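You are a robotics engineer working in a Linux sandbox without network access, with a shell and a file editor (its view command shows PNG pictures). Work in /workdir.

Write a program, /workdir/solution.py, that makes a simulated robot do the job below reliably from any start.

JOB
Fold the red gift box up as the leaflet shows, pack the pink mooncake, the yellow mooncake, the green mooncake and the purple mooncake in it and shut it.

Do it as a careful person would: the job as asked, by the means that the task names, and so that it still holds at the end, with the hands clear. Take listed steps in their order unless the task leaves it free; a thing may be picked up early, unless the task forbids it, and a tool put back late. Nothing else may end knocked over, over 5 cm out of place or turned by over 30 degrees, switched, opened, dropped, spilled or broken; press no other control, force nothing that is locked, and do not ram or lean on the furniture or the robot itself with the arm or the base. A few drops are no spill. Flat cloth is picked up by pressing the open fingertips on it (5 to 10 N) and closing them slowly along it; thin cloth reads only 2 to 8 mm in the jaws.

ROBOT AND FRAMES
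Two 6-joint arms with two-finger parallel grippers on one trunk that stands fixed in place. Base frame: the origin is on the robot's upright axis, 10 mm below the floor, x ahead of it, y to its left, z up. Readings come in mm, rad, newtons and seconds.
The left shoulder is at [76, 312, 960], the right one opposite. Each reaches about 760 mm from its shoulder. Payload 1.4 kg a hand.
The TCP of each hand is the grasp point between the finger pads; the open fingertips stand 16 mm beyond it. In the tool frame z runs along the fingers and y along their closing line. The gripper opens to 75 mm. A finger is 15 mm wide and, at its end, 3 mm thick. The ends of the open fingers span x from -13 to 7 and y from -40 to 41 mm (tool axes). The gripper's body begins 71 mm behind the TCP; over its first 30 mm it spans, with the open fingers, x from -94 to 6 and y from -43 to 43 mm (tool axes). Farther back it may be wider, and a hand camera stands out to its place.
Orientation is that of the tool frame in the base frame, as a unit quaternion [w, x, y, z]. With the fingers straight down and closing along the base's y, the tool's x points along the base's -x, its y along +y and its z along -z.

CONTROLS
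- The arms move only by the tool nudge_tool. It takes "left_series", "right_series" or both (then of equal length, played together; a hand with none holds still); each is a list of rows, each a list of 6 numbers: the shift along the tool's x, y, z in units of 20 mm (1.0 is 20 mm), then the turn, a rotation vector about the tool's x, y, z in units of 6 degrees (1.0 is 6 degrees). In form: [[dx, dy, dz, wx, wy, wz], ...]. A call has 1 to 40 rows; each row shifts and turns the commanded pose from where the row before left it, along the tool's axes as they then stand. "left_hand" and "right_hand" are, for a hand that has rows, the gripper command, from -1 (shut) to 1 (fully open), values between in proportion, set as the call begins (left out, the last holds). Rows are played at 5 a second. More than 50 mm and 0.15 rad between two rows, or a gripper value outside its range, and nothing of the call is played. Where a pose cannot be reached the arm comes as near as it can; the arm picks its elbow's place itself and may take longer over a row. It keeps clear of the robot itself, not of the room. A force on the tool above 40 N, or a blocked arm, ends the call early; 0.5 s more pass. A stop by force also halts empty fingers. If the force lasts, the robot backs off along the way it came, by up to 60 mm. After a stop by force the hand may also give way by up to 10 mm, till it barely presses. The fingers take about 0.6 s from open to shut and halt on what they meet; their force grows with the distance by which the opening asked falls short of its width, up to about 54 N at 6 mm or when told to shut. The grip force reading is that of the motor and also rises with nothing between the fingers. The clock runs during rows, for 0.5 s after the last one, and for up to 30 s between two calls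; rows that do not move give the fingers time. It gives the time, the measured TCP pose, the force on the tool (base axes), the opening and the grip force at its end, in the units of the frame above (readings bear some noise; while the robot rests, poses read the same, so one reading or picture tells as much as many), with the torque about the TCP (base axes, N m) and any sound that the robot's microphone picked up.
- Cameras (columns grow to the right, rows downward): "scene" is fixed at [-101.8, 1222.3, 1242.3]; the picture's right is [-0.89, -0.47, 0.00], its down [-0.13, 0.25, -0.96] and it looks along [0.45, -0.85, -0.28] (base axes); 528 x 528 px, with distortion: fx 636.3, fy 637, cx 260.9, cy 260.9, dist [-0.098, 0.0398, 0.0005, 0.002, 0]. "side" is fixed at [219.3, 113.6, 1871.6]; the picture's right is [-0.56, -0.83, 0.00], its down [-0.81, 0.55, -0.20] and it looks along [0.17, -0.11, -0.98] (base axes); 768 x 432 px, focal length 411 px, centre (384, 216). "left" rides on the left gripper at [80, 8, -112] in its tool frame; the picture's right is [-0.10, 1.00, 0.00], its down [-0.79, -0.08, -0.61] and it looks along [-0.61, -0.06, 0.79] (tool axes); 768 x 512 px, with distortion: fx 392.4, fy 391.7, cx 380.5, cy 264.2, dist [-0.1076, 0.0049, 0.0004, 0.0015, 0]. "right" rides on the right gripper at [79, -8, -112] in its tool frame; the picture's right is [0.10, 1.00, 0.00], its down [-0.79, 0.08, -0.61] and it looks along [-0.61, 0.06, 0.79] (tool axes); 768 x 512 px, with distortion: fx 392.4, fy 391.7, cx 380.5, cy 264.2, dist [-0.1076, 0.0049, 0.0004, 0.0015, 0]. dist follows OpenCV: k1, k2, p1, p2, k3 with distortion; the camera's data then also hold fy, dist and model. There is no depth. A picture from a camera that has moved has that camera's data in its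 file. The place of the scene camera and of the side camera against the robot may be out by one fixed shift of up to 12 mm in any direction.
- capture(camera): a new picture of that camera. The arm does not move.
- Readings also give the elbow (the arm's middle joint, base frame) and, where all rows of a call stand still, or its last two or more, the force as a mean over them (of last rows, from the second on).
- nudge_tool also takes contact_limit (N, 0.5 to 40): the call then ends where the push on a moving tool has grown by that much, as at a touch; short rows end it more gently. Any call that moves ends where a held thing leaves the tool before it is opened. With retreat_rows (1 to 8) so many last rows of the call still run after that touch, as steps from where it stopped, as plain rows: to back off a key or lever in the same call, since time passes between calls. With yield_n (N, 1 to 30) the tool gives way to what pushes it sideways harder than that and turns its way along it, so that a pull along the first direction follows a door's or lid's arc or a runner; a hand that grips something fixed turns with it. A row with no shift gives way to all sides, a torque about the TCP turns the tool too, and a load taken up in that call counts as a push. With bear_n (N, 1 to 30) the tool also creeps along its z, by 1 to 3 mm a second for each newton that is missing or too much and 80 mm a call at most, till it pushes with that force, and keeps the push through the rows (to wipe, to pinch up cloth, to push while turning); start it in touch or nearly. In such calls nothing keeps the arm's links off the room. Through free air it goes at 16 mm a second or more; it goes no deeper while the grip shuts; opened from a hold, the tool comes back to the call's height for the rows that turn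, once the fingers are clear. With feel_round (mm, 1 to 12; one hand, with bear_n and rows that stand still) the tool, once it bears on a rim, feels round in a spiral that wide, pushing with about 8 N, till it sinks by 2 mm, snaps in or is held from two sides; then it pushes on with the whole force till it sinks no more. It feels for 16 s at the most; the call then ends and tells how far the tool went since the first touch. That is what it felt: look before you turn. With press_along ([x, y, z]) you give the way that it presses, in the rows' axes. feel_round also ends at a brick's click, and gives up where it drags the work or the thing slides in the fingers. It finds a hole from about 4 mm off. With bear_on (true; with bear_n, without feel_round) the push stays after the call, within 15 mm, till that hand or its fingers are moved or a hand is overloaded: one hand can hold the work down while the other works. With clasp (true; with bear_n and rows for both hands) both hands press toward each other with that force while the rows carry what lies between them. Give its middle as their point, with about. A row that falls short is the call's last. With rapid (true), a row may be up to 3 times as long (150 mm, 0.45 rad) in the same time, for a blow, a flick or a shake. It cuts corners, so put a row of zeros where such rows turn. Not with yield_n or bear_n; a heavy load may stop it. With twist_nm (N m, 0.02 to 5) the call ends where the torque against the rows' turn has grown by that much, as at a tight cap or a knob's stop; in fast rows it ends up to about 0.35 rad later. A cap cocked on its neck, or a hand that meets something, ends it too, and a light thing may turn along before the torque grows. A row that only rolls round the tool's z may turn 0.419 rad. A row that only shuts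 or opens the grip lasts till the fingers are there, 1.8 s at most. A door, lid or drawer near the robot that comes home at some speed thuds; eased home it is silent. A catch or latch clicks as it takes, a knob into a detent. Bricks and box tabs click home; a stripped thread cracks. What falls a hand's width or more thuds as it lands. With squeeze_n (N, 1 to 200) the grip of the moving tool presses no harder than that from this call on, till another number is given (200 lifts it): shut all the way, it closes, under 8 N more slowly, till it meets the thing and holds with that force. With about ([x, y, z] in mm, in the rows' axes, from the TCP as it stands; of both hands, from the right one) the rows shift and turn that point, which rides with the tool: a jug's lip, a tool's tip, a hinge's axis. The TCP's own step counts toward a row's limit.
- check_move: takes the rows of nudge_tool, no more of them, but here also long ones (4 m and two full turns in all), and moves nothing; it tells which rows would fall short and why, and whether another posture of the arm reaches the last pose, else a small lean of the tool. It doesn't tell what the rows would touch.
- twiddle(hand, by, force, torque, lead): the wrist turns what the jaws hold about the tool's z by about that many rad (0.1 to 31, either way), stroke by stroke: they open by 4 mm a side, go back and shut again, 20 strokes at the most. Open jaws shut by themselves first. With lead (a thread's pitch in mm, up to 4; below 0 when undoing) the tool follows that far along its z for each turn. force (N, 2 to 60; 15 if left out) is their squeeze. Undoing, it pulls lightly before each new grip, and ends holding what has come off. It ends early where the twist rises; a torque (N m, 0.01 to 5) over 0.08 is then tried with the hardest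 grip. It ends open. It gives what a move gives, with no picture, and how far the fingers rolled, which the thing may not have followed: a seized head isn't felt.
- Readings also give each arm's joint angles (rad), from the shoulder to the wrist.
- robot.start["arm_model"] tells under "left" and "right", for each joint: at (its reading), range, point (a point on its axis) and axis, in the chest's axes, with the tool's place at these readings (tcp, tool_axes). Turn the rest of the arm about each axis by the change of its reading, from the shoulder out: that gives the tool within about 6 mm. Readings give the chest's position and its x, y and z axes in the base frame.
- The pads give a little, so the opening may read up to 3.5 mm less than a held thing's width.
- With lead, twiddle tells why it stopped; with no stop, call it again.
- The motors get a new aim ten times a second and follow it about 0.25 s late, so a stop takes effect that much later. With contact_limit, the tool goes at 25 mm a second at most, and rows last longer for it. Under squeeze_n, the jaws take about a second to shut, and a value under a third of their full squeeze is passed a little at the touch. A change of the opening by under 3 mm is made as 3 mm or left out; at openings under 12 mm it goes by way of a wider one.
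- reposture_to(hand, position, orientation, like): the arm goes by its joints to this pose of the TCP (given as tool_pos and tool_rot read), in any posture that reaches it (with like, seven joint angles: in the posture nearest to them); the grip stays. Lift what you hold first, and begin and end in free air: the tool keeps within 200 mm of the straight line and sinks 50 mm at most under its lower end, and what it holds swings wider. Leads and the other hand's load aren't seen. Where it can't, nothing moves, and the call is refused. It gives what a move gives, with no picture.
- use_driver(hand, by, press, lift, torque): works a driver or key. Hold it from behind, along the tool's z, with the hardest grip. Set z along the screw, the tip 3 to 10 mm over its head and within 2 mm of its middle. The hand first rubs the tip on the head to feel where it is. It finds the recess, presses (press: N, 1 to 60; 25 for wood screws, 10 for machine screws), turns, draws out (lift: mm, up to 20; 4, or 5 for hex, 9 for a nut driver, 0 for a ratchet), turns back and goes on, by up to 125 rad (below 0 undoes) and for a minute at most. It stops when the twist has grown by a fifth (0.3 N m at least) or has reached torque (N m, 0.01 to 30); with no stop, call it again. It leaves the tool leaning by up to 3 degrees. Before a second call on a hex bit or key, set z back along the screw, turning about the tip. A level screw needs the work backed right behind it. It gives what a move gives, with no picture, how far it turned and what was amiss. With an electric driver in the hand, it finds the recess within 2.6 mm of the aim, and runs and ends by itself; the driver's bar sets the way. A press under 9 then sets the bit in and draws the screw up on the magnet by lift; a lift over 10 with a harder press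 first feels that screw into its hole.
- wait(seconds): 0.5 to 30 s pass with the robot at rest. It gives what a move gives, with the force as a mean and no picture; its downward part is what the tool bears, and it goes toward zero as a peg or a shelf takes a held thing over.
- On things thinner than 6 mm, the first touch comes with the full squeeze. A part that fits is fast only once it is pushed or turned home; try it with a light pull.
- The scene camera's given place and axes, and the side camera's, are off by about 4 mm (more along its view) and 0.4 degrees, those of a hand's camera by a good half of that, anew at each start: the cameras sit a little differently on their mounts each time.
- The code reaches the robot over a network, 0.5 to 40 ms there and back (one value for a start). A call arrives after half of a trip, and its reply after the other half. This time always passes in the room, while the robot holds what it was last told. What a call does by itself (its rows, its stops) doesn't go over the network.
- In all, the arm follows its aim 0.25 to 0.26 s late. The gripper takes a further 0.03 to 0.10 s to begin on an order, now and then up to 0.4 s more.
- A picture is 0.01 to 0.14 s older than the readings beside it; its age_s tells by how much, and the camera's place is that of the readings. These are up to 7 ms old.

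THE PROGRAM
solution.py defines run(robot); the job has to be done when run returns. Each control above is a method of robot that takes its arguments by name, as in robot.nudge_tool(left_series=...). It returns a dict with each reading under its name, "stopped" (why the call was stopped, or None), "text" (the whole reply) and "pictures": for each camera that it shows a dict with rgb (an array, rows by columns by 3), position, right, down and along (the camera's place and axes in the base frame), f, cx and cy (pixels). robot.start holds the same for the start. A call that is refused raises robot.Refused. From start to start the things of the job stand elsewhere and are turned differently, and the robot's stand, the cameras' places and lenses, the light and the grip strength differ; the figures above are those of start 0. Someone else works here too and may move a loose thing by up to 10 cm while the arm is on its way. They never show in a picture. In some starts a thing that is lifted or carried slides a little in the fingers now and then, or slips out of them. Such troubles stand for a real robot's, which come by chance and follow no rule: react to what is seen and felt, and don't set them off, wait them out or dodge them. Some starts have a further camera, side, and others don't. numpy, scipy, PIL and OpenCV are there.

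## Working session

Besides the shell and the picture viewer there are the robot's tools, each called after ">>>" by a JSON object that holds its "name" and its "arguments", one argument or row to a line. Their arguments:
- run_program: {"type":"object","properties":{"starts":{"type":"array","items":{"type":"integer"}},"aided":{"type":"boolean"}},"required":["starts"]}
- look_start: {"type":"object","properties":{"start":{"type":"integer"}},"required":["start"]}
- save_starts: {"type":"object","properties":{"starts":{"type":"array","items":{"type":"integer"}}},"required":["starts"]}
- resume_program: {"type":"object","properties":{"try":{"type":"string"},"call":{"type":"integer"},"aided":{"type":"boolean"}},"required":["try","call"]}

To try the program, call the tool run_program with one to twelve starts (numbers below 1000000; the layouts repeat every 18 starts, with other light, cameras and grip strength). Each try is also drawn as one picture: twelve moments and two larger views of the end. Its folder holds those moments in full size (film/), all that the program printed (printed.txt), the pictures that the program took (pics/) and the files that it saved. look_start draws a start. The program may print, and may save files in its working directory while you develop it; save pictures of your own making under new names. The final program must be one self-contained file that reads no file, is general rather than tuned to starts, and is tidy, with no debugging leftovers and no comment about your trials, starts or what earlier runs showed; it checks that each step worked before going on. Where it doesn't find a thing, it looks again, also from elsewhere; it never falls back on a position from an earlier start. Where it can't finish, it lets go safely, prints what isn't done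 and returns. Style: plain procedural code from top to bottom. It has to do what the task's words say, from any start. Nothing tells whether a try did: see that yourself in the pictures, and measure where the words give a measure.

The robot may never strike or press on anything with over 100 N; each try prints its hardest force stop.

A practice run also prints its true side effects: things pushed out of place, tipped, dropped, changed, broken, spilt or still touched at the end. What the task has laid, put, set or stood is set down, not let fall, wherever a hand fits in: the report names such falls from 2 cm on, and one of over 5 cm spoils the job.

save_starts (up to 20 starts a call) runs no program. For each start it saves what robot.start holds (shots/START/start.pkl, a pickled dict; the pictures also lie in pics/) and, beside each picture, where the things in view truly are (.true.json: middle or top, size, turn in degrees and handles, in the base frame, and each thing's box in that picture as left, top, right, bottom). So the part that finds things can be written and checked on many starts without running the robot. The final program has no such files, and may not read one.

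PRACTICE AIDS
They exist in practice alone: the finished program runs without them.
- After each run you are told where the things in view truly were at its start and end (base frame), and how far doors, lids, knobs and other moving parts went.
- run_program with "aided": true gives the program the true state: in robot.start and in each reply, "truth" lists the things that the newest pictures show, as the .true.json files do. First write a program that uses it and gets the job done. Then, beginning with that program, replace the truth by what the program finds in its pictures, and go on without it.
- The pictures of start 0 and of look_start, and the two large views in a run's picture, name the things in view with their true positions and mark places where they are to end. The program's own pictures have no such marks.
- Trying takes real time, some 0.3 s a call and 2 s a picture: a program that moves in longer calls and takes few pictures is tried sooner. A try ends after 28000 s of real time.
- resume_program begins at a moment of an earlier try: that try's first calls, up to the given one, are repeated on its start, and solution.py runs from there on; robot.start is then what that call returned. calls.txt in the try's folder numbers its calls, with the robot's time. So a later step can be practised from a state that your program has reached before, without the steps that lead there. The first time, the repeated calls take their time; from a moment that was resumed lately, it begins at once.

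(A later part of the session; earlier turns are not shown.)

```bash
cd /workdir && cat src/b_see.py src/c_steps.py src/z_dev.py; cat exp/h2.py
```

```text
# ---------------------------------------------------------------- seeing

def corners(xs, ys, zs):
    return np.array([(x, y, z) for x in xs for y in ys for z in zs], float)


FINGER_SECTIONS = [corners((x, 6), (0, y), (z,)) for x, y, z in ((-5, 3, 0), (-32, 8, -28), (-45, 12, -38), (-95, 24, -66))]
HAND_BODY = [corners((-95, 6), (-62, 62), (-66, -105)), corners((-80, -8), (-36, 36), (-100, -270)),
             corners((68, 104), (-18, 18), (-124, -158)), corners((-10, 80), (-8, 8), (-135, -160))]


def hand_solids(hand):
    """Convex pieces that cover a hand and its forearm as they now stand."""
    place, tool = where(hand)
    fingers = [(np.vstack(pair) + [0, arms[hand]["gap"] / 2, 0]) * [1, s, 1]
               for s in (-1, 1) for pair in zip(FINGER_SECTIONS, FINGER_SECTIONS[1:])]
    solids = [place + piece @ tool.T for piece in fingers + HAND_BODY]
    swing, shoulder = np.degrees(arms[hand]["joints"][:2])
    mount = np.array([60, -300 * SIDE[hand], 960])
    elbow = mount + turn("z", SIDE[hand] * swing) @ [20 + 264 * sin(shoulder), 0, 264 * cos(shoulder)]
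    cube = corners(*[(-45, 45)] * 3)
    return solids + [np.vstack([elbow + cube, end + cube]) for end in (mount, place + tool @ [-44, 0, -182] + [0, 0, 70])]


def camera_pose(shot, state):
    """The camera's real place and axes for a picture."""
    error, leeway = state[ERRORS[shot["camera"]]], state[LEEWAY]
    axes = np.array([shot["right"], shot["down"], shot["along"]]).T
    if shot["camera"] not in HANDS:
        return shot["position"] + error[:3] + leeway[:3], rot(error[3:] / 1000) @ axes
    read_place, read_tool = shot["read"]
    place, tool = true_pose(shot["camera"], shot["joints"], shot["drift"], state)
    tool = tool @ rot(leeway[3:] * 0.004)
    return (place + leeway[:3] * shot["leeway"] + tool @ (read_tool.T @ (shot["position"] - read_place) + shot["mount"]),
            tool @ rot(error[12:] / 1000) @ read_tool.T @ axes)


def project(shot, pose, points):
    """Pixels of base-frame points; those far outside the view stay outside it."""
    local = (points - pose[0]) @ pose[1]
    depth = np.maximum(local[..., 2], 5)
    x, y = local[..., 0] / depth, local[..., 1] / depth
    if shot.get("dist") is not None:
        k1, k2, p1, p2, k3 = shot["dist"]
        near = np.sqrt(np.minimum(1, 2.2 / (x * x + y * y + 1e-9)))
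        a, b = x * near, y * near
        r = a * a + b * b
        gain = 1 + k1 * r + k2 * r ** 2 + k3 * r ** 3
        x, y = x * gain + 2 * p1 * a * b + p2 * (r + 2 * a * a), y * gain + p1 * (r + 2 * b * b) + 2 * p2 * a * b
    return np.stack([shot["f"] * x + shot["cx"], shot.get("fy", shot["f"]) * y + shot["cy"]], -1)


def pick(image, pixels, outside=0):
    return map_coordinates(image, [pixels[..., 1], pixels[..., 0]], output=float, order=1, cval=outside)


def redness(rgb):
    smooth = cv2.GaussianBlur(rgb.astype(np.float32), (0, 0), 0.7)
    return (smooth[..., 0] - smooth[..., 1:].max(-1)) / (smooth[..., 0] + 25)


def develop(camera, picture):
    """Add to a picture where it is red, how far each pixel is from a red edge, and what the arms hide."""
    shot = dict(picture, camera=camera, position=np.array(picture["position"], float))
    if camera in HANDS:
        arm = arms[camera]
        shot.update(read=arm["read"], joints=arm["joints"], drift=arm["drift"], mount=arm.get("mount", np.zeros(3)),
                    leeway=4 if arm["push"].any() else 1)
    pose = camera_pose(shot, belief)
    hidden = np.zeros(shot["rgb"].shape[:2], np.uint8)
    for hand in HANDS:
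        for solid in hand_solids(hand)[:7 if hand == camera else None]:
            if ((solid - pose[0]) @ pose[1][:, 2]).max() > 20:
                cv2.fillConvexPoly(hidden, cv2.convexHull(np.int32(project(shot, pose, solid))), 1)
    shot["hidden"] = cv2.dilate(hidden, np.ones((21, 21) if camera in HANDS else (9, 9), np.uint8))
    shot["red"] = red = np.uint8(redness(shot["rgb"]) > 0.3)
    outside, inside = (cv2.distanceTransform(mask, cv2.DIST_L2, 5) for mask in (1 - red, red))
    shot["edge"] = cv2.GaussianBlur(np.clip(outside - inside + red - 0.5, -200, 200).astype(np.float32), (0, 0), 1)
    return shot


def photograph(robot, camera):
    return develop(camera, robot.capture(camera=camera)["pictures"][camera])


def rim_points(outline):
    """Points along a panel's edges, on both its faces."""
    outline = np.array(outline, float)
    points = np.vstack([np.linspace(a, b, int(np.linalg.norm(b - a) / 6) + 2)[1:-1]
                        for a, b in zip(outline, np.roll(outline, 1, 0))])
    return np.array([(u, v, z) for u, v in points for z in (-0.6, CARD / 2)])


RIMS = {name: rim_points(panel[3]) for name, panel in PANELS.items()}


def silhouette(shot, state, scale=1.0):
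    """The pixels that the card would cover."""
    pose, frames = camera_pose(shot, state), panel_frames(state)
    mask = np.zeros([int(size * scale) for size in shot["red"].shape], np.uint8)
    for name, (rotation, shift) in frames.items():
        faces = np.array([[(u, v, z) for u, v in PANELS[name][3]] for z in (-0.6, CARD / 2)])
        faces = np.int32(((project(shot, pose, faces @ rotation.T + shift) + 0.5) * scale - 0.5) * 8)
        for face in faces if name == "front wall" else [cv2.convexHull(faces.reshape(-1, 2))]:
            cv2.fillPoly(mask, [face], 1, shift=3)
    return mask


def rim_pixels(shot, state):
    frames = panel_frames(state)
    points = np.vstack([RIMS[name] @ rotation.T + shift for name, (rotation, shift) in frames.items()])
    return project(shot, camera_pose(shot, state), points)


def outline_in_view(shot, state):
    """Which rim points lie on the silhouette's edge, clear of slits and of the arms."""
    mask = cv2.morphologyEx(silhouette(shot, state), cv2.MORPH_CLOSE, np.ones((7, 7), np.uint8))
    pixels = rim_pixels(shot, state)
    return (pick(cv2.blur(mask.astype(np.float32), (3, 3)), pixels, 1) < 0.85) & (pick(shot["hidden"], pixels, 1) == 0)


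def agreement(shot, state):
    """The share of the expected outline that lies on a red edge, and how many points were in view."""
    misses = pick(shot["edge"], rim_pixels(shot, state)[outline_in_view(shot, state)])
    return (np.abs(misses) < 2.5).sum() / max(len(misses), 1), len(misses)


def fit(shots, free, guess=None, reaches=(24, 16, 10, 6, 4, 3, 2, 2)):
    """Adjust the free figures till the card's outline lies on the red edges; give them and their covariance."""
    free = np.r_[free, LEEWAY].astype(int)
    state = (belief if guess is None else guess).copy()
    prior = np.linalg.inv(covariance[np.ix_(free, free)])
    for reach in reaches:
        normal, pull = prior.copy(), prior @ (belief - state)[free]
        for shot in shots:
            seen = outline_in_view(shot, state)
            pixels = rim_pixels(shot, state)[seen]
            misses = pick(shot["edge"], pixels)
            slope = np.stack([(pick(shot["edge"], pixels + d, np.nan) - pick(shot["edge"], pixels - d, np.nan)) / 2
                              for d in np.eye(2)], -1)
            slope = np.nan_to_num(slope)
            weight = 0.15 / (1 + (misses / reach) ** 2) ** 2
            weight *= pick(shot["hidden"], pixels - slope * misses[:, None], 1) == 0
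            rates = np.stack([((rim_pixels(shot, state + 0.01 * step)[seen] - pixels) * slope).sum(1) * 100
                              for step in np.eye(len(state))[free]], 1)
            normal += rates.T @ (rates * weight[:, None])
            pull -= rates.T @ (misses * weight)
        state[free] += np.linalg.solve(normal, pull)
    return state, np.linalg.inv(normal)[:-6, :-6]


def accept(free, state, spread):
    belief[free] = state[free]
    covariance[free, :] = covariance[:, free] = 0
    covariance[np.ix_(free, free)] = spread


def find_fingertips(hand, picture):
    """How far a hand's camera sits from its stated place, from where it shows the open fingers' ends."""
    place, tool = arms[hand]["read"]
    pose = (np.array(picture["position"]), np.array([picture["right"], picture["down"], picture["along"]]).T)
    ends = np.array([place + tool @ [8.5, s * (arms[hand]["gap"] / 2 + 1), -2.5] for s in (-1, 1)])
    found = []
    for s, pixel in zip((-1, 1), project(picture, pose, ends)):
        zoom = np.array([[3, 0, 3 * (40 - pixel[0])], [0, 3, 3 * (28 - pixel[1])]])
        patch = np.log(cv2.warpAffine(picture["rgb"].max(-1).astype(np.float32), zoom, (240, 222)) + 25)
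        finger = np.zeros((90, 120), np.float32)
        shape = np.array([(-1.5, 0), (2, 0), (16, 22), (22, 40), (-5, 40), (-6, 22), (-5, 9)]) * [s, 1] + [20, 6]
        cv2.fillPoly(finger, [np.int32(shape * 3)], 1)
        finger = cv2.GaussianBlur(finger, (0, 0), 7.5) - cv2.GaussianBlur(finger, (0, 0), 2.1)
        best = cv2.minMaxLoc(cv2.matchTemplate(patch, finger - finger.mean(), cv2.TM_CCORR))[3]
        found.append(pixel + np.array(best) / 3 - [20, 22])
    result = least_squares(lambda shift: (project(picture, pose, ends - tool @ shift) - found).ravel(), np.zeros(3))
    return result.x if np.abs(result.fun).max() < 1.5 else None




# ---------------------------------------------------------------- getting ready

UP = np.array([0.0, 0.0, 1.0])
FREE = np.zeros(3)


def park(robot, hands, **options):
    move(robot, {hand: [(np.array([230, -430 * SIDE[hand], 960]), DOWN, FREE)] for hand in hands}, speed=220, **options)


def calibrate(robot, hand):
    free = np.r_[BOX, 20:62]
    for view in (((150, -20, 170), (0, 10, 10)), ((60, 0, 150), (50, 10, 10)), ((60, 80, 110), (10, 15, 25)),
                 ((130, 40, 70), (-30, 45, 0)), ((170, 0, 60), (0, 5, 10)), ((40, -50, 80), (90, 25, 0)),
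                 ((50, 0, 70), (80, 10, 20)), ((60, 0, 60), (0, 20, 15))):
        if joints_for(hand, *box_pose(hand, *view))[1] > 0.03:
            go(robot, hand, view, speed=220, rest=0.2, gap=0)
            shot = photograph(robot, hand)
            state, spread = fit([shot], free)
            if agreement(shot, state)[0] > 0.8:
                accept(free, state, spread)
    go(robot, hand, ((120, 0, 150), (0, 20, 15)), speed=220)
    park(robot, [hand])


def reach(hand, goals):
    return min(joints_for(hand, *box_pose(hand, *goal))[1] for goal in goals)


def hold(robot, hand, u, v, attitude, push=(0, 0, -20)):
    go(robot, hand, ((u + 10, v, 100), attitude), ((u, v, 15), attitude), gap=0, speed=200, rest=0.2)
    go(robot, hand, ((u, v, 1), attitude), speed=35)
    move(robot, {hand: [shifted(hand, where(hand), push=push)]}, lead=0)


def let_go(robot, hand, shift=(20, 0, 100)):
    pose = where(hand)
    move(robot, {hand: [shifted(hand, pose, way) for way in (3 * UP, 12 * UP, shift)]})


def curl(robot, hand, edge, inward, length, attitude, roll, squeeze):
    """Bend up a flap that lies flat: one finger pins the card past its crease, the other lifts its edge.

    attitude(a) is the hand's attitude when it has rolled by a degrees over the pinning finger.
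    """
    inward, gap = np.array([*inward, 0.0]), min(75, length + 19)
    middle, push = [*edge, 0] + (gap / 2 - 5.5) * inward, -(6 + 1.1 * squeeze) * UP
    along = shifted(hand, where(hand), push=inward)[2]
    go(robot, hand, (middle + 70 * UP, attitude(-2)), (middle + 14 * UP, attitude(-2)), gap=gap, rest=0.4)
    middle[:2] += (middle - in_box(hand))[:2] * 0.5
    go(robot, hand, (middle - UP, attitude(-2)), speed=30)
    middle = in_box(hand) * [1, 1, 0] + UP
    go(robot, hand, (middle, attitude(-3.5), push))
    for level in np.arange(-2.6, 1.5, 0.7):
        go(robot, hand, (middle, attitude(level), push))
        if np.cross(along, UP) @ arms[hand]["torque"] > -0.1:
            break
    go(robot, hand, (middle, attitude(level), push), gap=0, squeeze_n=squeeze, rest=0.6)
    pin = middle + (gap / 2 + 4) * inward
    for a in np.linspace(3, roll, int(roll / 7) + 1):
        push = push + 0.5 * (np.interp(a, (8, 16), (3, 5)) + along @ arms[hand]["force"]) * inward
        goal = pin + (arms[hand]["gap"] / 2 + 4) * (sin(a + 2) * UP - cos(a + 2) * inward), attitude(a), push - a / 10 * UP
        if arms[hand]["gap"] < length - 4 or reach(hand, [goal]) < 0.02:
            break
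        go(robot, hand, goal, rest=1.6 * (a == roll))
    move(robot, {hand: [(*aim_of(hand), -10 * UP)]}, gap=min(75, arms[hand]["gap"] + 6), squeeze_n=200)
    let_go(robot, hand, 50 * UP - 25 * inward)


def drag(robot, x, y, heading):
    """Slide the blank over the table under a fingertip of each hand."""
    swing, start = wrap(heading - belief[3]), belief[:3].copy()
    def way(hand, share, height=0.0, push=0.0):
        spot = lambda t: start + t * (np.r_[x, y, start[2]] - start) + turn("z", swing * (t - 0.5)) @ [0, -108 * SIDE[hand], 0]
        ahead = spot(share + 0.01) - spot(share)
        tool = turn("x", 35 * SIDE[hand]) @ turn("z", 90 * SIDE[hand]) @ DOWN
        return spot(share) + sole(tool) + (CARD + height) * UP, tool, push * (0.45 * ahead / (np.linalg.norm(ahead) + 1e-6) - UP)
    move(robot, {hand: [way(hand, 0, 120), way(hand, 0, 14)] for hand in HANDS}, gap=0, rest=0.2)
    move(robot, {hand: [way(hand, 0, -2), (*way(hand, 0)[:2], -9 * UP)] for hand in HANDS}, speed=35)
    move(robot, {hand: [way(hand, share, 0, 9) for share in np.linspace(0, 1, 7)] for hand in HANDS}, speed=70)
    move(robot, {hand: [(*where(hand), -8 * UP), (*way(hand, 1, 4),), way(hand, 1, 120)] for hand in HANDS})


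def on_panel(hand, panel, spot, angles, clear=0.0):
    """A spot just outside a panel, and the way that folds it, with creases at these angles (mirrored box frame)."""
    state = belief.copy()
    state[BOX] = 0
    state[[FOLD[name] for name in angles]] = list(angles.values())
    rotation, shift = panel_frames(state)[panel]
    mirror = np.array([SIDE[hand], 1, 1])
    return np.maximum((rotation @ (mirror * [*spot, -clear]) + shift) * mirror, (-999, -999, 0.5)), rotation[:, 2] * mirror


def front_wall(robot, hand):
    name, attitude = "front wall", (90, 25, 20)
    for _ in range(3):
        refresh()
        if angle(name) < 14:
            curl(robot, hand, (45, -122.7), (0, 1), 58.7, lambda a: (90, 3, -a), *((12, 10) if angle(name) < 1 else (35, 15)))
    refresh()
    if angle(name) < 10: return
    def edge(a, force):
        return on_panel(hand, name, (55, -122.7), {name: a})[0] + [0, 0, -12], attitude, (0, force, 0)
    def face(a, force):
        place, normal = on_panel(hand, name, (55, -110), {name: a}, 4)
        return place, (90, 30, np.interp(a, (80, 140), (20, 5))), normal * force
    go(robot, hand, ((55, -135, 60), attitude), gap=0)
    hold(robot, OTHER[hand], 42, 15, (90, 40, 0), (0, -1, -24))
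    start = max(angle(name), 14)
    go(robot, hand, (edge(start, 0)[0] + [0, -10, 12], attitude), rest=0.4)
    go(robot, hand, (edge(start, 0)[0] + [0, -8, 2], attitude), edge(start + 2, 2), edge(start + 4, 5), speed=35)
    go(robot, hand, *[edge(a, 5) for a in (30, 40, 55, 70)], *[face(a, 5.5) for a in (85, 100, 115, 130, 150)], speed=60, rest=4)
    go(robot, hand, *[face(a, 0) for a in (125, 100, 75, 60)], ((55, -105, 90), attitude), speed=100)
    let_go(robot, OTHER[hand], (100, 0, 120))


def back_wall(robot, hand):
    refresh()
    rake = next((r for r in (15, 25, 35) if reach(hand, [((88, 195, 24), (0, -40, r)), ((93, 195, 0), (0, 0, r))]) > 0.08), 42)
    say('rake', rake)
    curl(robot, hand, (126.6, 195), (-1, 0), 49, lambda a: (0, -a, rake), 36, 12)
    refresh()
    wing, name = hand + " lid wing", "back wall"
    if angle(wing) < 15: return
    def fork(a, force):
        place, normal = on_panel(hand, "lid", (80, 190), {name: a}, 1)
        return np.maximum(place, (0, 0, 4)), (0.8 * a, 67, np.interp(a, (0, 50), (10, 0))), normal * force, 37.5
    def behind(a, force, u=35):
        place, normal = on_panel(hand, "lid", (u, 180), {name: a, "lid": 0}, 7)
        return place, (0, np.interp(a, (90, 160), (70, 35)), 0), normal * force
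    go(robot, hand, ((160, 190, 50), (0, 67, 10), FREE, 37.5), gap=75)
    hold(robot, OTHER[hand], 45, -25, (90, 42, 10), (0, 0, -24))
    go(robot, hand, ((150, 190, 14), (0, 67, 10), FREE, 37.5), rest=.4)
    go(robot, hand, ((135, 190, 4), (0, 67, 10), FREE, 37.5), fork(0, 0), speed=35)
    snap(robot, 'scene', hand)
    go(robot, hand, *[fork(a, 3) for a in (5, 15, 30, 45, 60, 80, 100)], speed=80)
    snap(robot, 'scene', hand)
    go(robot, hand, fork(75, 0), fork(50, 0))
    move(robot, {hand: [shifted(hand, aim_of(hand), (80, -15, 20))]})
    let_go(robot, OTHER[hand], (80, 0, 60))
    refresh()
    start = angle(name) - 6
    go(robot, hand, behind(start, 0, 150), gap=0)
    hold(robot, OTHER[hand], 135, -18, (25, 50, 0), (0, 0, -24))
    go(robot, hand, behind(start, 0, 55), *[behind(a, 2.5) for a in (60, 90, 115, 135, 150)], speed=100, rest=4)
    snap(robot, 'scene', hand)
    go(robot, hand, *[behind(a, 0) for a in (125, 95, 70)], behind(70, 0, 170))
    let_go(robot, OTHER[hand], (60, 0, 120))


def ears(robot, hand):
    def sweep(end, a, force):
        name = f"{hand} {end} ear"
        place, normal = on_panel(hand, name, (127, 73 if end == "back" else -73), {name: a}, 6)
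        turned = np.interp(a, (50, 120), (0, 1)) * (end == "back")
        return np.maximum(place, (0, -200, 8)), (40 * turned, 52 - 7 * turned, 15 * turned), normal * force
    go(robot, hand, ((160, -105, 90), (0, 52, 0)), gap=0)
    hold(robot, OTHER[hand], 45, -25, (0, 12, 15), (0, 0, -24))
    for end in ("front", "back"):
        s = 1 if end == "back" else -1
        go(robot, hand, *[((175, 0, 60), (0, 52, 0))][:s > 0], ((170, s * 92, 30), (0, 52, 0)), ((150, s * 92, 14), (0, 52, 0)), rest=0.2)
        go(robot, hand, sweep(end, -25, 0), *[sweep(end, a, 1.5) for a in (0, 30, 60, 90, 110, 128)], speed=60, rest=2)
        snap(robot, 'side', hand)
        go(robot, hand, *[sweep(end, a, 0) for a in (100, 70, 45)], speed=100)
    move(robot, {hand: [shifted(hand, aim_of(hand), (50, 0, 60))]})
    let_go(robot, OTHER[hand], (10, 0, 110))


def outer_wall(robot, hand):
    name = hand + " outer wall"
    curl(robot, hand, (210.3, 0), (-1, 0), 62, lambda a: (0, -a, 5), 40, 11)
    refresh()
    def fork(a, force):
        place, normal = on_panel(hand, name, (150, -15), {name: a}, 2)
        return np.maximum(place, (0, -99, 3)), (0, np.interp(a, (0, 90), (67, 55)), 0), normal * force, 37.5
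    go(robot, hand, ((235, -15, 40), (0, 67, 0), FREE, 37.5), gap=75)
    hold(robot, OTHER[hand], 20, -25, (0, 12, 15), (0, 0, -24))
    go(robot, hand, ((230, -15, 14), (0, 67, 0), FREE, 37.5), rest=.4)
    go(robot, hand, ((220, -15, 2), (0, 67, 0), FREE, 37.5), fork(0, 0), speed=35)
    go(robot, hand, *[fork(a, 3.5) for a in (5, 15, 30, 45, 60, 75, 90, 100)], speed=60, rest=2)
    snap(robot, 'side', hand)
    go(robot, hand, fork(70, 0), fork(35, 0), ((230, -15, 40), (0, 60, 0), FREE, 37.5))


def inner_wall(robot, hand):
    def tip(u, z, lean, push=FREE):
        return (u, -22, z), (0, lean, 8), push, -27
    go(robot, hand, tip(195, 70, 55), gap=52)
    go(robot, hand, tip(160, 60, 55), tip(125, 85, 45, (-1.5, 0, .5)), tip(92, 95, 30, (-2.5, 0, 0)), tip(72, 93, 20, (-3.5, 0, -1.5)),
       tip(55, 81, 12, (-2, 0, -3)), tip(47, 62, 5, (0, 0, -4)), tip(49, 42, 0, (0, 0, -4)), tip(56, 24, 0, (0, 0, -4)), speed=60)
    snap(robot, 'side', hand)
    let_go(robot, OTHER[hand], (10, 0, 110))
    for gap in (40, 25, 15, 0):
        go(robot, hand, ((85, -22, 22), (0, 0, 8), (0, 0, -2)), gap=gap, rest=0.6)
    snap(robot, 'side', hand)
    go(robot, hand, ((85, -22, 22), (0, 0, 8)), gap=40, rest=0.6)
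    go(robot, hand, ((85, -22, 130), (0, 10, 8)))

# ======== development harness
import pickle as _pk, sys as _sys
np.set_printoptions(precision=1, suppress=True, linewidth=200)
D = dict(n=0, log=[], tr={}, shown={}, sur=False, quiet=False)
def say(*a):
    if D['sur']:
        if not D['quiet']: print(*a)
    else:
        with open('out.txt', 'a') as f: print(*a, file=f)
def _short(n): return ''.join(w[0] for w in n.replace('red gift box ', '').split()).upper()
def fmt(v, d=0): return '(' + ' '.join(('%.' + str(d) + 'f') % (round(x, d) + 0.) for x in v) + ')'
def _state(full=False):
    o = []
    for n, t in D['tr'].items():
        if 'now' in t: s = '%d' % round(t['now'])
        elif 'yaw' in t and 'centre' in t: s = '%.0f,%.0f,%.0f/%.0f' % (*t['centre'], t['yaw']) + ('t%d' % t['tilt'] if t.get('tilt', 0) >= 1 else '')
        else: continue
        v = np.array([t['now']] if 'now' in t else [*t['centre'], t['yaw'], t.get('tilt', 0)])
        if (full and s != '0') or np.abs(v - D['shown'].get(n, 0)).max() > (1.5 if 'now' in t else 2.5): o.append(_short(n) + '=' + s); D['shown'][n] = v
    return ' '.join(sorted(o))
def _saved(): return _pk.dumps((belief, covariance, arms, D['n'], dict(D['tr'], off={'off': D['off']}) if 'off' in D else D['tr'], globals().get('notes')))
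_MID = {'inner wall': (181.5, 0), 'front ear': (113.5, -91.8), 'back ear': (113.5, 91.8), 'wall top': (150, 0), 'outer wall': (117.6, 0), 'front wall': (0, -93), 'back wall': (0, 93), 'lid wing': (98.3, 186.3), 'lid': (0, 184.3), 'tuck flap': (0, 272)}
def _infer(truth):
    T = {t['name'][13:]: t for t in truth if 'now' in t}; B = D['tr'].get('red gift box')
    if D['sur'] or not T or not B or B.get('tilt', 0) > 1: return
    up = lambda n: [] if n == 'floor' else [n] + up(PANELS[n][0])
    hid = sorted({p for n in T for p in up(n)} - set(T))
    if not hid: return
    st = np.zeros(68); st[:4] = *B['centre'][:2], B['centre'][2] - 1.25, B['yaw']
    for n in CREASES: st[FOLD[n]] = true_angle(n)
    ix = [FOLD[n] for n in hid]; x0 = st[ix].copy()
    def res(x):
        st[ix] = x; F = panel_frames(st); r = [(x - x0) * .03]
        for n, t in T.items():
            u, v = _MID[n.replace('left ', '').replace('right ', '')]; r.append(F[n][0] @ [-u if 'left' in n else u, v, 0] + F[n][1] - t['centre'])
        return np.concatenate(r)
    for n, x, o in zip(hid, least_squares(res, x0, max_nfev=8).x, x0):
        if abs(x - o) > 3: D['tr']['red gift box ' + n] = dict(name=n, now=x)
class _Spy:
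    def __init__(o, r):
        o.r = r; o.start = r.start; o.Refused = r.Refused; o.keep(r.start, 0)
    def keep(o, r, n=1):
        D['n'] += n; D['last'] = r
        for t in r.get('truth') or []: D['tr'][t['name']] = t
        _infer(r.get('truth') or [])
        if not D['sur']: D['log'].append(dict(r, n=D['n'], saved=_saved()))
        s = [l for l in (r.get('text') or '').split('\n') if 'sound' in l or 'heard' in l or 'click' in l or 'thud' in l]
        if s and n: say('   SOUND', s)
        return r
    def __getattr__(o, k): return lambda **a: o.keep(getattr(o.r, k)(**a))
_move = move
def move(robot, ways, **k):
    f = _sys._getframe(1)
    while f.f_code.co_name in ('go',): f = f.f_back
    n = len(list(ways.values())[0])
    if D.get('split') and n > 1 and f.f_code.co_name in D['split']:
        for i in range(n): move(robot, {h: w[i:i + 1] for h, w in ways.items()}, **dict(k, rest=k.get('rest', 0) * (i == n - 1)))
        return
    try: _move(robot, ways, **k)
    finally:
        o = []
        for h in ways:
            B = turn('z', -belief[3]) * np.array([[SIDE[h]], [1], [1]]); a = B @ (aim_of(h)[0] - sole(aim_of(h)[1]) - belief[:3]); m = min(joints_for(h, *w)[1] for w in ways[h])
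            o += [h[0] + fmt(a) + 'e' + fmt(in_box(h) - a) + 'F' + fmt(B @ arms[h]['force']) + ('g%.1f/%.0f' % (arms[h]['gap'], D['last'].get(h + '_gripper_force', 0)) if 1 < arms[h]['gap'] < 74 else '') + ('LIM%.2f' % m if m < .02 else '')]
        say(D['n'], f.f_code.co_name[:7], *o, _state(), D['last'].get('hits', ''))
        if D['sur']: robot.r.shot('%d' % D['n'])
def true_angle(n): return D["tr"].get("red gift box " + n, {}).get("now") or 0
def from_truth(folds=True):
    t = D['tr']['red gift box']; belief[:4] = *t['centre'][:2], t['centre'][2] - 1.25, t['yaw']
    for n in CREASES if folds else (): belief[FOLD[n]] = true_angle(n) or 0
def refresh():
    if 'off' not in D:
        b = belief[:4].copy(); from_truth(); D['off'] = b - belief[:4]
    z = belief[2]; from_truth(); belief[:4] += D['off']; belief[2] = z
def snap(robot, *cams):
    if not D['sur']:
        for c in cams: robot.capture(camera=c)
def begin(robot):
    from_truth()
    if D['sur']: return park(robot, HANDS)
    for h in HANDS: arms[h]['mount'] = find_fingertips(h, robot.start['pictures'][h])
    park(robot, HANDS)
    for c in ('side', 'scene'): accept(np.r_[BOX, 20:62], *fit([photograph(robot, c)], np.r_[BOX, 20:62]))
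    for h in HANDS: calibrate(robot, h)
    say('belief', belief[:4])
_run = globals().get('run')
def run(robot):
    take_readings(robot.start) if 'left_tool_pos' in robot.start else None
    if globals().get('SAVED'):
        import zlib; here = np.r_[robot.start['left_tool_pos'], robot.start['right_tool_pos']] if 'left_tool_pos' in robot.start else 0
        b, c, a, D['n'], D['tr'], nt = _pk.loads(zlib.decompress(min(SAVED, key=lambda s: np.linalg.norm(np.array(s[0]) - here))[1])); belief[:] = b; covariance[:] = c; arms.update(a)
        if nt: notes.update(nt)
        D.update(D['tr'].pop('off', {}))
        if 'left_tool_pos' in robot.start: take_readings(robot.start)
    else:
        for h in HANDS: start_afresh(h)
    robot = _Spy(robot)
    try: main(robot)
    except Unfinished as e: say('UNFINISHED', e)
    finally:
        say('END t=%.0f' % D['last'].get('t', 0), _state(True))
        if not D['sur']:
            for e in D['log']:
                e['pictures'] = {c: dict(p, rgb=cv2.imencode('.jpg', p['rgb'], [1, 96])[1]) for c, p in (e.get('pictures') or {}).items()}
            _pk.dump(D['log'], open('log.pkl', 'wb'))
SETUP=dict(pose=(390,0,-90),ang={'front wall':76,'back wall':68,'left lid wing':18})
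def main(robot):
    if D['sur']: begin(robot)
    D['split']=('ears',)
    for h in ('right','left'):
        refresh();ears(robot,h);park(robot,HANDS);snap(robot,'side');D['split']=()
    refresh()
    if min(angle(f'right {e} ear') for e in('front','back'))<40: return
    D['split']=('outer_wall','inner_wall')
    outer_wall(robot,'right');refresh();inner_wall(robot,'right');park(robot,HANDS);snap(robot,'side')
```

```bash
cd /workdir && cat sur.py; cat sim.py; cat mk.py; cat o; cat m.py; ls runs | tail -5
```

```text
"""Local stand-in for the robot, built from measured figures; only for roughing out motions."""
import numpy as np, mujoco, cv2
from scipy.spatial import ConvexHull
from scipy.spatial.transform import Rotation as Rot
import lib1 as K
H=('left','right')
def panels():
    P={'base':(None,None,None,[(-88,-64),(88,-64),(88,64),(-88,64)],0)}
    P['front wall']=('base',(0,-64),(0,-1),[(-86,-64),(86,-64),(86,-122.7),(-86,-122.7)],172)
    P['back wall']=('base',(0,64),(0,1),[(-86,64),(86,64),(86,122.7),(-86,122.7)],172)
    P['lid']=('back wall',(0,122.7),(0,1),[(-78,122.7),(78,122.7),(78,246.3),(-78,246.3)],156)
    P['tuck flap']=('lid',(0,246.3),(0,1),[(s*u,v) for s in(1,-1) for u,v in[(73,246.3),(73,280),(70,290),(62,297.5),(52,300.3)]],146)
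    for n,s in(('right ',1),('left ',-1)):
        m=lambda L,t=1:[(s*u,t*v) for u,v in L]
        P[n+'outer wall']=('base',(88.5*s,0),(s,0),m([(88.5,-64.5),(93,-66.3),(146.5,-66.3),(146.5,66.3),(93,66.3),(88.5,64.5)]),128)
        P[n+'wall top']=(n+'outer wall',(146.5*s,0),(s,0),m([(146.5,-61.8),(153,-61.8),(153,61.8),(146.5,61.8)]),124)
        P[n+'inner wall']=(n+'wall top',(153*s,0),(s,0),m([(153,-61.6),(209.5,-58.7),(209.5,58.7),(153,61.6)]),124)
        for e,t in(('front',-1),('back',1)):
            P[n+e+' ear']=(e+' wall',(85.2*s,0),(s,0),m([(85.2,68.2),(141.5,68.2),(145.7,72.5),(145.7,104.6),(120.7,118.4),(85.2,120.7)],t),53)
        P[n+'lid wing']=('lid',(77.5*s,0),(s,0),m([(77.5,125),(87,127.3),(97,134),(107,144.6),(117,159.7),(126.6,178.4),(126.6,224.3),(77.5,241.5)]),116)
    return P
PAN=panels()
def slab(L): return [(x,y,z) for z,x0,x1,t in L for x in(x0,x1) for y in(0,t)]
def box(x,y,z): return [(a,b,c) for a in x for b in y for c in z]
FING=[slab([(0,-5,6,2.5),(-16,-19,6,5)]),slab([(-16,-19,6,5),(-28,-32,6,8)]),slab([(-28,-32,6,8),(-38,-45,6,12)]),slab([(-38,-45,6,12),(-61,-95,6,22),(-70,-95,6,24)])]
BODY=[box((-95,6),(-50,50),(-71,-100)),box((-78,-10),(-34,34),(-100,-182)),box((70,102),(-16,16),(-126,-156)),box((-10,80),(-6,6),(-140,-155))]
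def f(a): return ' '.join('%.6g'%x for x in np.ravel(a))
class Refused(Exception): pass
class Sur:
    Refused=Refused
    def __init__(o,pose=(400,0,-90),z=740,seed=0,err=1.,cakes=(),mu=.48,fmu=.8,stiff=1.,ang={},edge=100):
        o.rng=g=np.random.default_rng(seed);o.z=z;me=[];o.film=[];o.hits={};o.every=0
        def mesh(v,**k):
            me.append(f'<mesh name="m{len(me)}" vertex="{f(np.array(v)/1000)}"/>');return f'<geom type="mesh" mesh="m{len(me)-1}" '+' '.join(f'{a}="{b}"' for a,b in k.items())+'/>'
        def pan(n):
            p,a,d,poly,l=PAN[n];s=mesh([(u,v,w) for u,v in poly for w in(-1.25,1.25)],density=200,rgba='.75 .25 .2 1',name=n)+''.join(pan(c) for c in PAN if PAN[c][0]==n)
            if not p: return f'<body name="base" pos="{f([pose[0]/1e3,pose[1]/1e3,(z+1.3)/1e3])}" euler="0 0 {np.radians(pose[2])}"><freejoint name="free"/>{s}</body>'
            k=l/1e3*stiff*(.6 if 'top' in n or 'inner' in n else 1)
            return f'<body name="{n}"><joint name="{n}" pos="{f(np.r_[a,0]/1e3)}" axis="{d[1]} {-d[0]} 0" stiffness="{k}" damping="{k*.04}" armature="1e-5" range="-1.2 {1.66 if "top" in n or "inner" in n else 3.0}"/>{s}</body>'
        arms='';act='';eq=''
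        for h in H:
            m=K.M[h];T=lambda v:np.array(v)@K.DOWN.T+m['p'];gk=dict(rgba='.15 .15 .15 1',friction=fmu,priority=1,contype=2 if h=='left' else 4,conaffinity=5 if h=='left' else 3)
            s=''.join(mesh(T(v),mass=.15 if i<2 else .03,name=f'{h} body{i}',**gk) for i,v in enumerate(BODY))
            for sg in(1,-1):
                s+=f'<body gravcomp="1"><joint name="{h}f{sg}" type="slide" axis="0 {sg} 0" range="0 .0375" damping="60" armature=".5"/>'+''.join(mesh(T(np.array(v)*[1,sg,1]),mass=.015,name=f'{h} f{"+" if sg>0 else "-"}{i}',**gk) for i,v in enumerate(FING))+'</body>'
            eq+=f'<joint joint1="{h}f1" joint2="{h}f-1" solref=".004 1"/>'
            for i in range(5,-1,-1):
                ge=f'<geom type="capsule" name="{h} link{i}" size=".032" fromto="{f(m["pt"][i]/1e3)} {f(m["pt"][i+1]/1e3)}" mass="{[.5,1,.8,.4,.3][i]}" rgba=".8 .8 .8 1" contype="{gk["contype"]}" conaffinity="{gk["conaffinity"]}"/>' if i<5 else ''
                s=f'<body gravcomp="1"><joint name="{h}{i}" pos="{f(m["pt"][i]/1e3)}" axis="{f(m["ax"][i])}" ref="{m["at"][i]}" damping="{[5,5,5,1.5,1.5,1.5][i]}" armature="{[.03,.03,.03,.005,.005,.005][i]}" frictionloss="{K.LAG[i]*K.KP[i]*(1+.2*err*g.normal())}" solimpfriction=".999 .9999 .001"/>{ge}{s}</body>'
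            arms+=s;act+=''.join(f'<position joint="{h}{i}" kp="{K.KP[i]}"/>' for i in range(6))+f'<position joint="{h}f1" kp="18000" forcerange="-108 108"/>'
        ck=''.join(f'<body name="{n} mooncake" pos="{f([x/1e3,y/1e3,(z+15)/1e3])}" euler="0 0 {np.radians(a)}"><freejoint/><geom name="{n}" type="box" size=".024 .024 .012" mass=".05" rgba="{c} 1"/></body>' for (x,y,a),n,c in zip(cakes,('pink','yellow','green','purple'),('.9 .6 .65','.9 .8 .15','.3 .6 .2','.45 .25 .6')))
        o.m=m=mujoco.MjModel.from_xml_string(f'<mujoco><compiler angle="radian"/><option timestep=".002" integrator="implicitfast" cone="elliptic" impratio="10" noslip_iterations="3"><flag multiccd="enable"/></option><default><geom friction="{mu}" solref=".005 1" solimp=".98 .999 .001"/><joint solreflimit=".005 1" solimplimit=".98 .999 .001"/></default><worldbody><geom name="table" type="box" pos="{edge/1e3+.5} 0 {z/1e3-.02}" size=".5 .7 .02" rgba=".65 .65 .6 1"/><geom name="trunk" type="box" pos=".035 0 .815" size=".115 .42 .05" rgba=".2 .2 .2 1"/>{pan("base")}{arms}{ck}</worldbody><asset>{"".join(me)}</asset><equality>{eq}</equality><actuator>{act}</actuator></mujoco>')
        o.d=d=mujoco.MjData(m);o.names=[n for n in PAN if n!='base'];o.cq=np.array([m.joint(n).qposadr[0] for n in o.names])
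        o.cj=[m.joint(n).id for n in o.names];o.My=np.array([PAN[n][4]/1e3*stiff*(1.9 if PAN[n][2][1] else 1.2) for n in o.names])
        for n,a in ang.items():
            a=np.radians(np.ones(2)*a);i=m.joint(n).qposadr[0];d.qpos[i]=a[0];m.qpos_spring[i]=a[1]
        o.aq={h:[m.joint(f'{h}{i}').qposadr[0] for i in range(6)] for h in H};o.cmd={};o.grip={h:1 for h in H};o.off={h:g.normal(size=6)*[.002,.0015,.0015,.003,.004,.006]*err for h in H};o.qc=np.zeros((2,7))
        for i,h in enumerate(H):
            o.cmd[h]=(np.array([260,400-800*i,990.]),K.DOWN);q=K.ik(h,o.cmd[h][0]-[0,0,16],K.DOWN)[0];d.qpos[o.aq[h]]=q+o.off[h];o.qc[i]=np.r_[q+o.off[h],.0375]
            for sg in(1,-1): d.joint(f'{h}f{sg}').qpos=.0375
        d.ctrl[:]=o.qc.ravel();o.faces={}
        for i in range(m.ngeom):
            t=m.geom_type[i];s=m.geom_size[i]
            if t==7: k=m.geom_dataid[i];v=m.mesh_vert[m.mesh_vertadr[k]:][:m.mesh_vertnum[k]].astype(float)
            else: v=np.array(box(*[(-1,1)]*3))*(s if t==6 else[s[0]*.85,s[0]*.85,s[1]+s[0]*.6])
            E=np.unique(ConvexHull(v).equations.round(4),axis=0);F=[]
            for e in E:
                w=v[abs(v@e[:3]+e[3])<1.5e-4]
                if len(w)<3: continue
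                c=w-w.mean(0);F.append((w[np.argsort(np.arctan2(c@np.cross(e[:3],c[0]),c@c[0]))],e[:3]))
            o.faces[i]=F
        o.peak=m.qpos_spring[o.cq]/.58;o.tick(10);o.start=o.reply();o.start['pictures']={}
    def tick(o,n):
        m,d=o.m,o.d
        for _ in range(n):
            for i,h in enumerate(H): o.qc[i,6]+=np.clip((o.grip[h]+1)/2*.0375-(.006 if o.grip[h]==-1 else 0)-o.qc[i,6],-.0013,.0013)
            d.ctrl[:]+=(o.qc.ravel()-d.ctrl)*.15;mujoco.mj_step(m,d,10)
            q=d.qpos[o.cq];r=m.qpos_spring[o.cq];o.peak=np.maximum(o.peak,q)
            r=np.maximum(r,np.where(q>=o.peak,.5*(q-.17),-9))+np.maximum(np.minimum(.6*q,.8*(q-.17))-r,0)*.02/3+np.minimum(q-r+.56,0)*.02
            m.qpos_spring[o.cq]=r;m.jnt_stiffness[o.cj]=o.My*(.85+.1*abs(q))/np.maximum(.2,np.where(q>r,np.maximum(q-r,.6*(o.peak-r)),np.maximum(r-q,.4)))
            for c in d.contact.geom:
                a,b=sorted((m.geom(c[0]).name,m.geom(c[1]).name),key=lambda n:n in PAN or n=='table')
                if a not in PAN and a!='table' and not(b in('table','base') and ' ' not in a): o.hits[a[0].upper()+a.split()[-1].replace('+','').replace('-','')+'~'+(K.short(b) if b in PAN else b)]=1
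            if o.every and int(d.time/.02+.5)%int(o.every/.02)==0: o.shot('')
    def force(o,h,p):
        F=np.zeros(3);T=np.zeros(3);w=np.zeros(6)
        for i,c in enumerate(o.d.contact):
            a,b=(o.m.geom(g).name.startswith((h+' f+',h+' f-',h+' body')) for g in c.geom)
            if a!=b: mujoco.mj_contactForce(o.m,o.d,i,w);g=c.frame.reshape(3,3).T@w[:3]*(1 if b else -1);F+=g;T+=np.cross(c.pos-p,g)
        return F+o.rng.normal(size=3)*.5,T
    def shot(o,tag): o.film.append((tag,o.d.geom_xpos.copy(),o.d.geom_xmat.copy(),o.d.body('base').xpos*1e3))
    def reply(o):
        d=o.d;r=dict(t=d.time,stopped=None,text='',pictures={})
        for i,h in enumerate(H):
            q=d.qpos[o.aq[h]]-o.off[h];p,R,J,_,_=K.fk(h,q,True);J[:3]/=1000
            r[h+'_tool_pos']=p-16*R[:,2];r[h+'_tool_rot']=np.roll(Rot.from_matrix(R).as_quat(),1);r[h+'_joint angles']=np.insert(q,2,0)
            r[h+'_contact_force'],r[h+'_wrist_torque']=o.force(h,r[h+'_tool_pos']/1e3);r[h+'_finger_gap']=d.joint(h+'f1').qpos[0]*2e3;r[h+'_gripper_force']=abs(d.actuator_force[7*i+6])/2
        T=[]
        for n,b in [('red gift box','base')]+[(o.m.body(i).name,)*2 for i in range(o.m.nbody) if 'moon' in o.m.body(i).name]:
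            b=d.body(b);R=b.xmat.reshape(3,3);T.append(dict(name=n,centre=list(b.xpos*1e3),yaw=np.degrees(np.arctan2(R[1,0],R[0,0])),tilt=np.degrees(np.arccos(min(1,R[2,2]))),foot_top_z=[o.z,o.z+3]))
        r['truth']=T+[dict(name='red gift box '+n,now=round(np.degrees(q))) for n,q in zip(o.names,d.qpos[o.cq])]
        r['hits']=' '.join(h for h in o.hits if h[1:]!='f0~B');o.hits={};return r
    def nudge_tool(o,squeeze_n=None,**k):
        ser={h:k[h+'_series'] for h in H if h+'_series' in k};n={len(s) for s in ser.values()};assert len(n)==1 and max(n)<=40
        for h in ser:
            o.grip[h]=k.get(h+'_hand',o.grip[h]);assert abs(o.grip[h])<=1
            if squeeze_n: o.m.actuator_forcerange[7*H.index(h)+6,0]=-2*min(54,squeeze_n)
        for j in range(max(n)):
            for _ in range(2):
                for h in ser:
                    w=np.array(ser[h][j]);p,R=o.cmd[h];assert np.linalg.norm(w[:3])<=2.5 and np.linalg.norm(w[3:])*6<8.6
                    if _==0: o.cmd[h+'d']=R@w[:3]*10
                    o.cmd[h]=p,R=p+o.cmd[h+'d'],R@K.rot(np.radians(w[3:]*3));o.qc[H.index(h),:6]=np.clip(K.ik(h,p+16*R[:,2],R)[0],*K.M[h]['rng'].T)+o.off[h]
                o.tick(5)
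        o.tick(25);return o.reply()
    def wait(o,seconds): o.tick(int(seconds*50));return o.reply()
    def render(o,pos,C,fl,W,Hh,st=None):
        xp,xm=st or(o.d.geom_xpos,o.d.geom_xmat);im=np.full((Hh,W,3),(150,135,110),np.uint8);zb=np.zeros((Hh,W),np.float32)
        for i,F in o.faces.items():
            R=C.T@xm[i].reshape(3,3);t=C.T@(xp[i]-pos/1e3)
            for v,n in F:
                v=v@R.T+t;n=R@n;c=v[0]@n
                if c>=-1e-6 or v[:,2].max()<.02: continue
                if v[:,2].min()<.02:
                    w=[]
                    for a,b in zip(v,np.roll(v,-1,0)):
                        if a[2]>=.02: w.append(a)
                        if(a[2]>=.02)!=(b[2]>=.02): w.append(a+(b-a)*(.02-a[2])/(b[2]-a[2]))
                    v=np.array(w)
                a=v[:,:2]/v[:,2:]*fl+[W/2,Hh/2];x0,y0=np.clip(a.min(0),0,[W,Hh]).astype(int);x1,y1=np.clip(a.max(0)+2,0,[W,Hh]).astype(int)
                if x1<=x0 or y1<=y0: continue
                k=np.zeros((y1-y0,x1-x0),np.uint8);pp=np.int32((a-[x0,y0])*8);cv2.fillConvexPoly(k,pp,1,8,3)
                if st: cv2.polylines(k,[pp],1,2,1,8,3)
                z=np.minimum(((np.arange(x0,x1)-W/2)[None]*n[0]/fl+(np.arange(y0,y1)-Hh/2)[:,None]*n[1]/fl+n[2])/c,1/v[:,2].min());u=(k>0)&(z>zb[y0:y1,x0:x1])
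                zb[y0:y1,x0:x1][u]=z[u];col=o.m.geom_rgba[i,:3]*255*(.72+.28*(C@n)@[-.3,.35,.88])
                if st and col[0]<60: col=col*2.5
                im[y0:y1,x0:x1][u]=col;im[y0:y1,x0:x1][u&(k==2)]=col*.5
        return im
    def capture(o,camera):
        if camera in H:
            s=1 if camera=='left' else -1;C=np.array([[-.1*s,1,0],[-.79,-.08*s,-.61],[-.61,-.06*s,.79]]).T;C=Rot.from_matrix(C).as_matrix();c=np.array([80,8*s,-128]);q=o.d.qpos[o.aq[camera]]
            (p,R),(p2,R2)=K.fk(camera,q),K.fk(camera,q-o.off[camera]);im=o.render(p+R@c,R@C,392,768,512);pos,C,fl=p2+R2@c,R2@C,392
        else:
            pos,C,fl,W,Hh={'scene':([-102,1222,1242],[[-.89,-.47,0],[-.13,.25,-.96],[.45,-.85,-.28]],636,528,528),'side':([219,114,1872],[[-.56,-.83,0],[-.81,.55,-.2],[.17,-.11,-.98]],411,768,432)}[camera]
            pos=np.array(pos,float);C=Rot.from_matrix(np.array(C).T).as_matrix();im=o.render(pos,C,fl,W,Hh)
        return dict(pictures={camera:dict(rgb=im,position=pos,right=C[:,0],down=C[:,1],along=C[:,2],f=fl,cx=im.shape[1]/2,cy=im.shape[0]/2)},truth=o.reply()['truth'])
    def sheet(o,fn,views=((200,25),),cols=6,size=290,sel=None,fl=2.4):
        ims=[]
        for tag,xp,xm,c in (o.film if sel is None else sel):
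            r=[]
            for az,el in views:
                a,e=np.radians([az,el]);z=-np.array([np.cos(a)*np.cos(e),np.sin(a)*np.cos(e),np.sin(e)]);x=np.cross(z,[0,0,1]);x/=np.linalg.norm(x)
                r.append(o.render(c+[20,0,70]-z*1000,np.array([x,np.cross(z,x),z]).T,size*fl,size,int(size*.8),(xp,xm)))
            r=np.vstack(r);cv2.putText(r,tag,(3,14),0,.5,(255,255,0),1);ims.append(r)
        while len(ims)%cols: ims.append(ims[0]*0)
        cv2.imwrite(fn,np.vstack([np.hstack(ims[i:i+cols]) for i in range(0,len(ims),cols)])[...,::-1])
if __name__=='__main__':
    import time;s=Sur();t=time.time();s.wait(5);print(time.time()-t)
import sys,numpy as np,pickle,mujoco
from mk import source
import sur
def sim(exp,quiet=False,every=0,par={},**k):
    G={'__name__':'sol'};src=source(exp);open('/tmp/src.py','w').write(src);exec(compile(src,'/tmp/src.py','exec'),G);G.update(par)
    k={**G.get('SETUP',{}),**k};r=sur.Sur(**k);r.every=every
    G['D'].update(sur=True,quiet=quiet);G['belief'][20:]=0;G['covariance'][20:62,20:62]*=1e-4
    for n in('PLAY','FLEX','SAG'): G[n][:]=0
    G['run'](r);return r,G
if __name__=='__main__':
    k=eval('dict(%s)'%(sys.argv[2] if len(sys.argv)>2 else ''));views=k.pop('views',((235,25),));sel=k.pop('sel',slice(-24,None));size=k.pop('size',290);fl=k.pop('fl',2.4)
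    r,G=sim(sys.argv[1],**k);r.sheet('v/s.png',views,sel=r.film[sel],size=size,cols=1740//size,fl=fl)
import sys,pickle,glob,zlib
# mk.py exp [run call]
def source(exp): return ''.join(open(f).read() for f in sorted(glob.glob('/workdir/src/*.py')))+open(f'/workdir/exp/{exp}.py').read()
if __name__=='__main__':
    s=source(sys.argv[1]);S=[]
    for r,c in zip(sys.argv[2::2],sys.argv[3::2]):
        L=pickle.load(open(glob.glob(f'runs/{r}*')[0]+'/log.pkl','rb'))
        e=[e for e in L if e['n']==int(c)][-1];p=[e for e in L if e['n']<=int(c) and 'left_tool_pos' in e][-1]
        S.append((list(p['left_tool_pos'])+list(p['right_tool_pos']),zlib.compress(e['saved'])))
    if S: s+='\nSAVED=%r\n'%S
    open('solution.py','w').write(s)
#!/bin/bash
# o [run] [grep -v pattern]
r=${1:--}; [ "$r" = - ] && r=$(ls runs | tail -1 | cut -c1-3)
for d in runs/$r*; do echo "== $d"; grep -Ev "${2:-calibra|park}" $d/out.txt | cut -c1-200; done
import sys,glob,cv2,numpy as np,os
# m.py [run] [filter] [cols] [height] [from] [to]
a=sys.argv[1:]+[None]*6
run=sorted(glob.glob('runs/*'))[-1] if a[0] in(None,'-') else sorted(glob.glob(f'runs/{a[0]}*'))[-1]
fs=[f for f in sorted(glob.glob(run+'/pics/*.png')) if '/000_' not in f and any(k in os.path.basename(f) for k in (a[1] or '_').split(','))]
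fs=fs[int(a[4] or 0):int(a[5] or 999)]
H=int(a[3] or 400);W=int(H*1.3);C=int(a[2] or 3);ims=[]
for f in fs:
    im=cv2.imread(f);s=min(H/im.shape[0],W/im.shape[1]);im=cv2.resize(im,None,fx=s,fy=s,interpolation=cv2.INTER_AREA)
    o=np.zeros((H,W,3),np.uint8);o[:im.shape[0],:im.shape[1]]=im[:H,:W];cv2.putText(o,os.path.basename(f)[:-4],(3,15),0,.55,(0,255,255),2);ims.append(o)
while len(ims)%C: ims.append(ims[0]*0)
cv2.imwrite('v/m.png',np.vstack([np.hstack(ims[i:i+C]) for i in range(0,len(ims),C)]));print(run,len(fs))
030_start2
031_start6
032_start2
033_start2
034_start2
```

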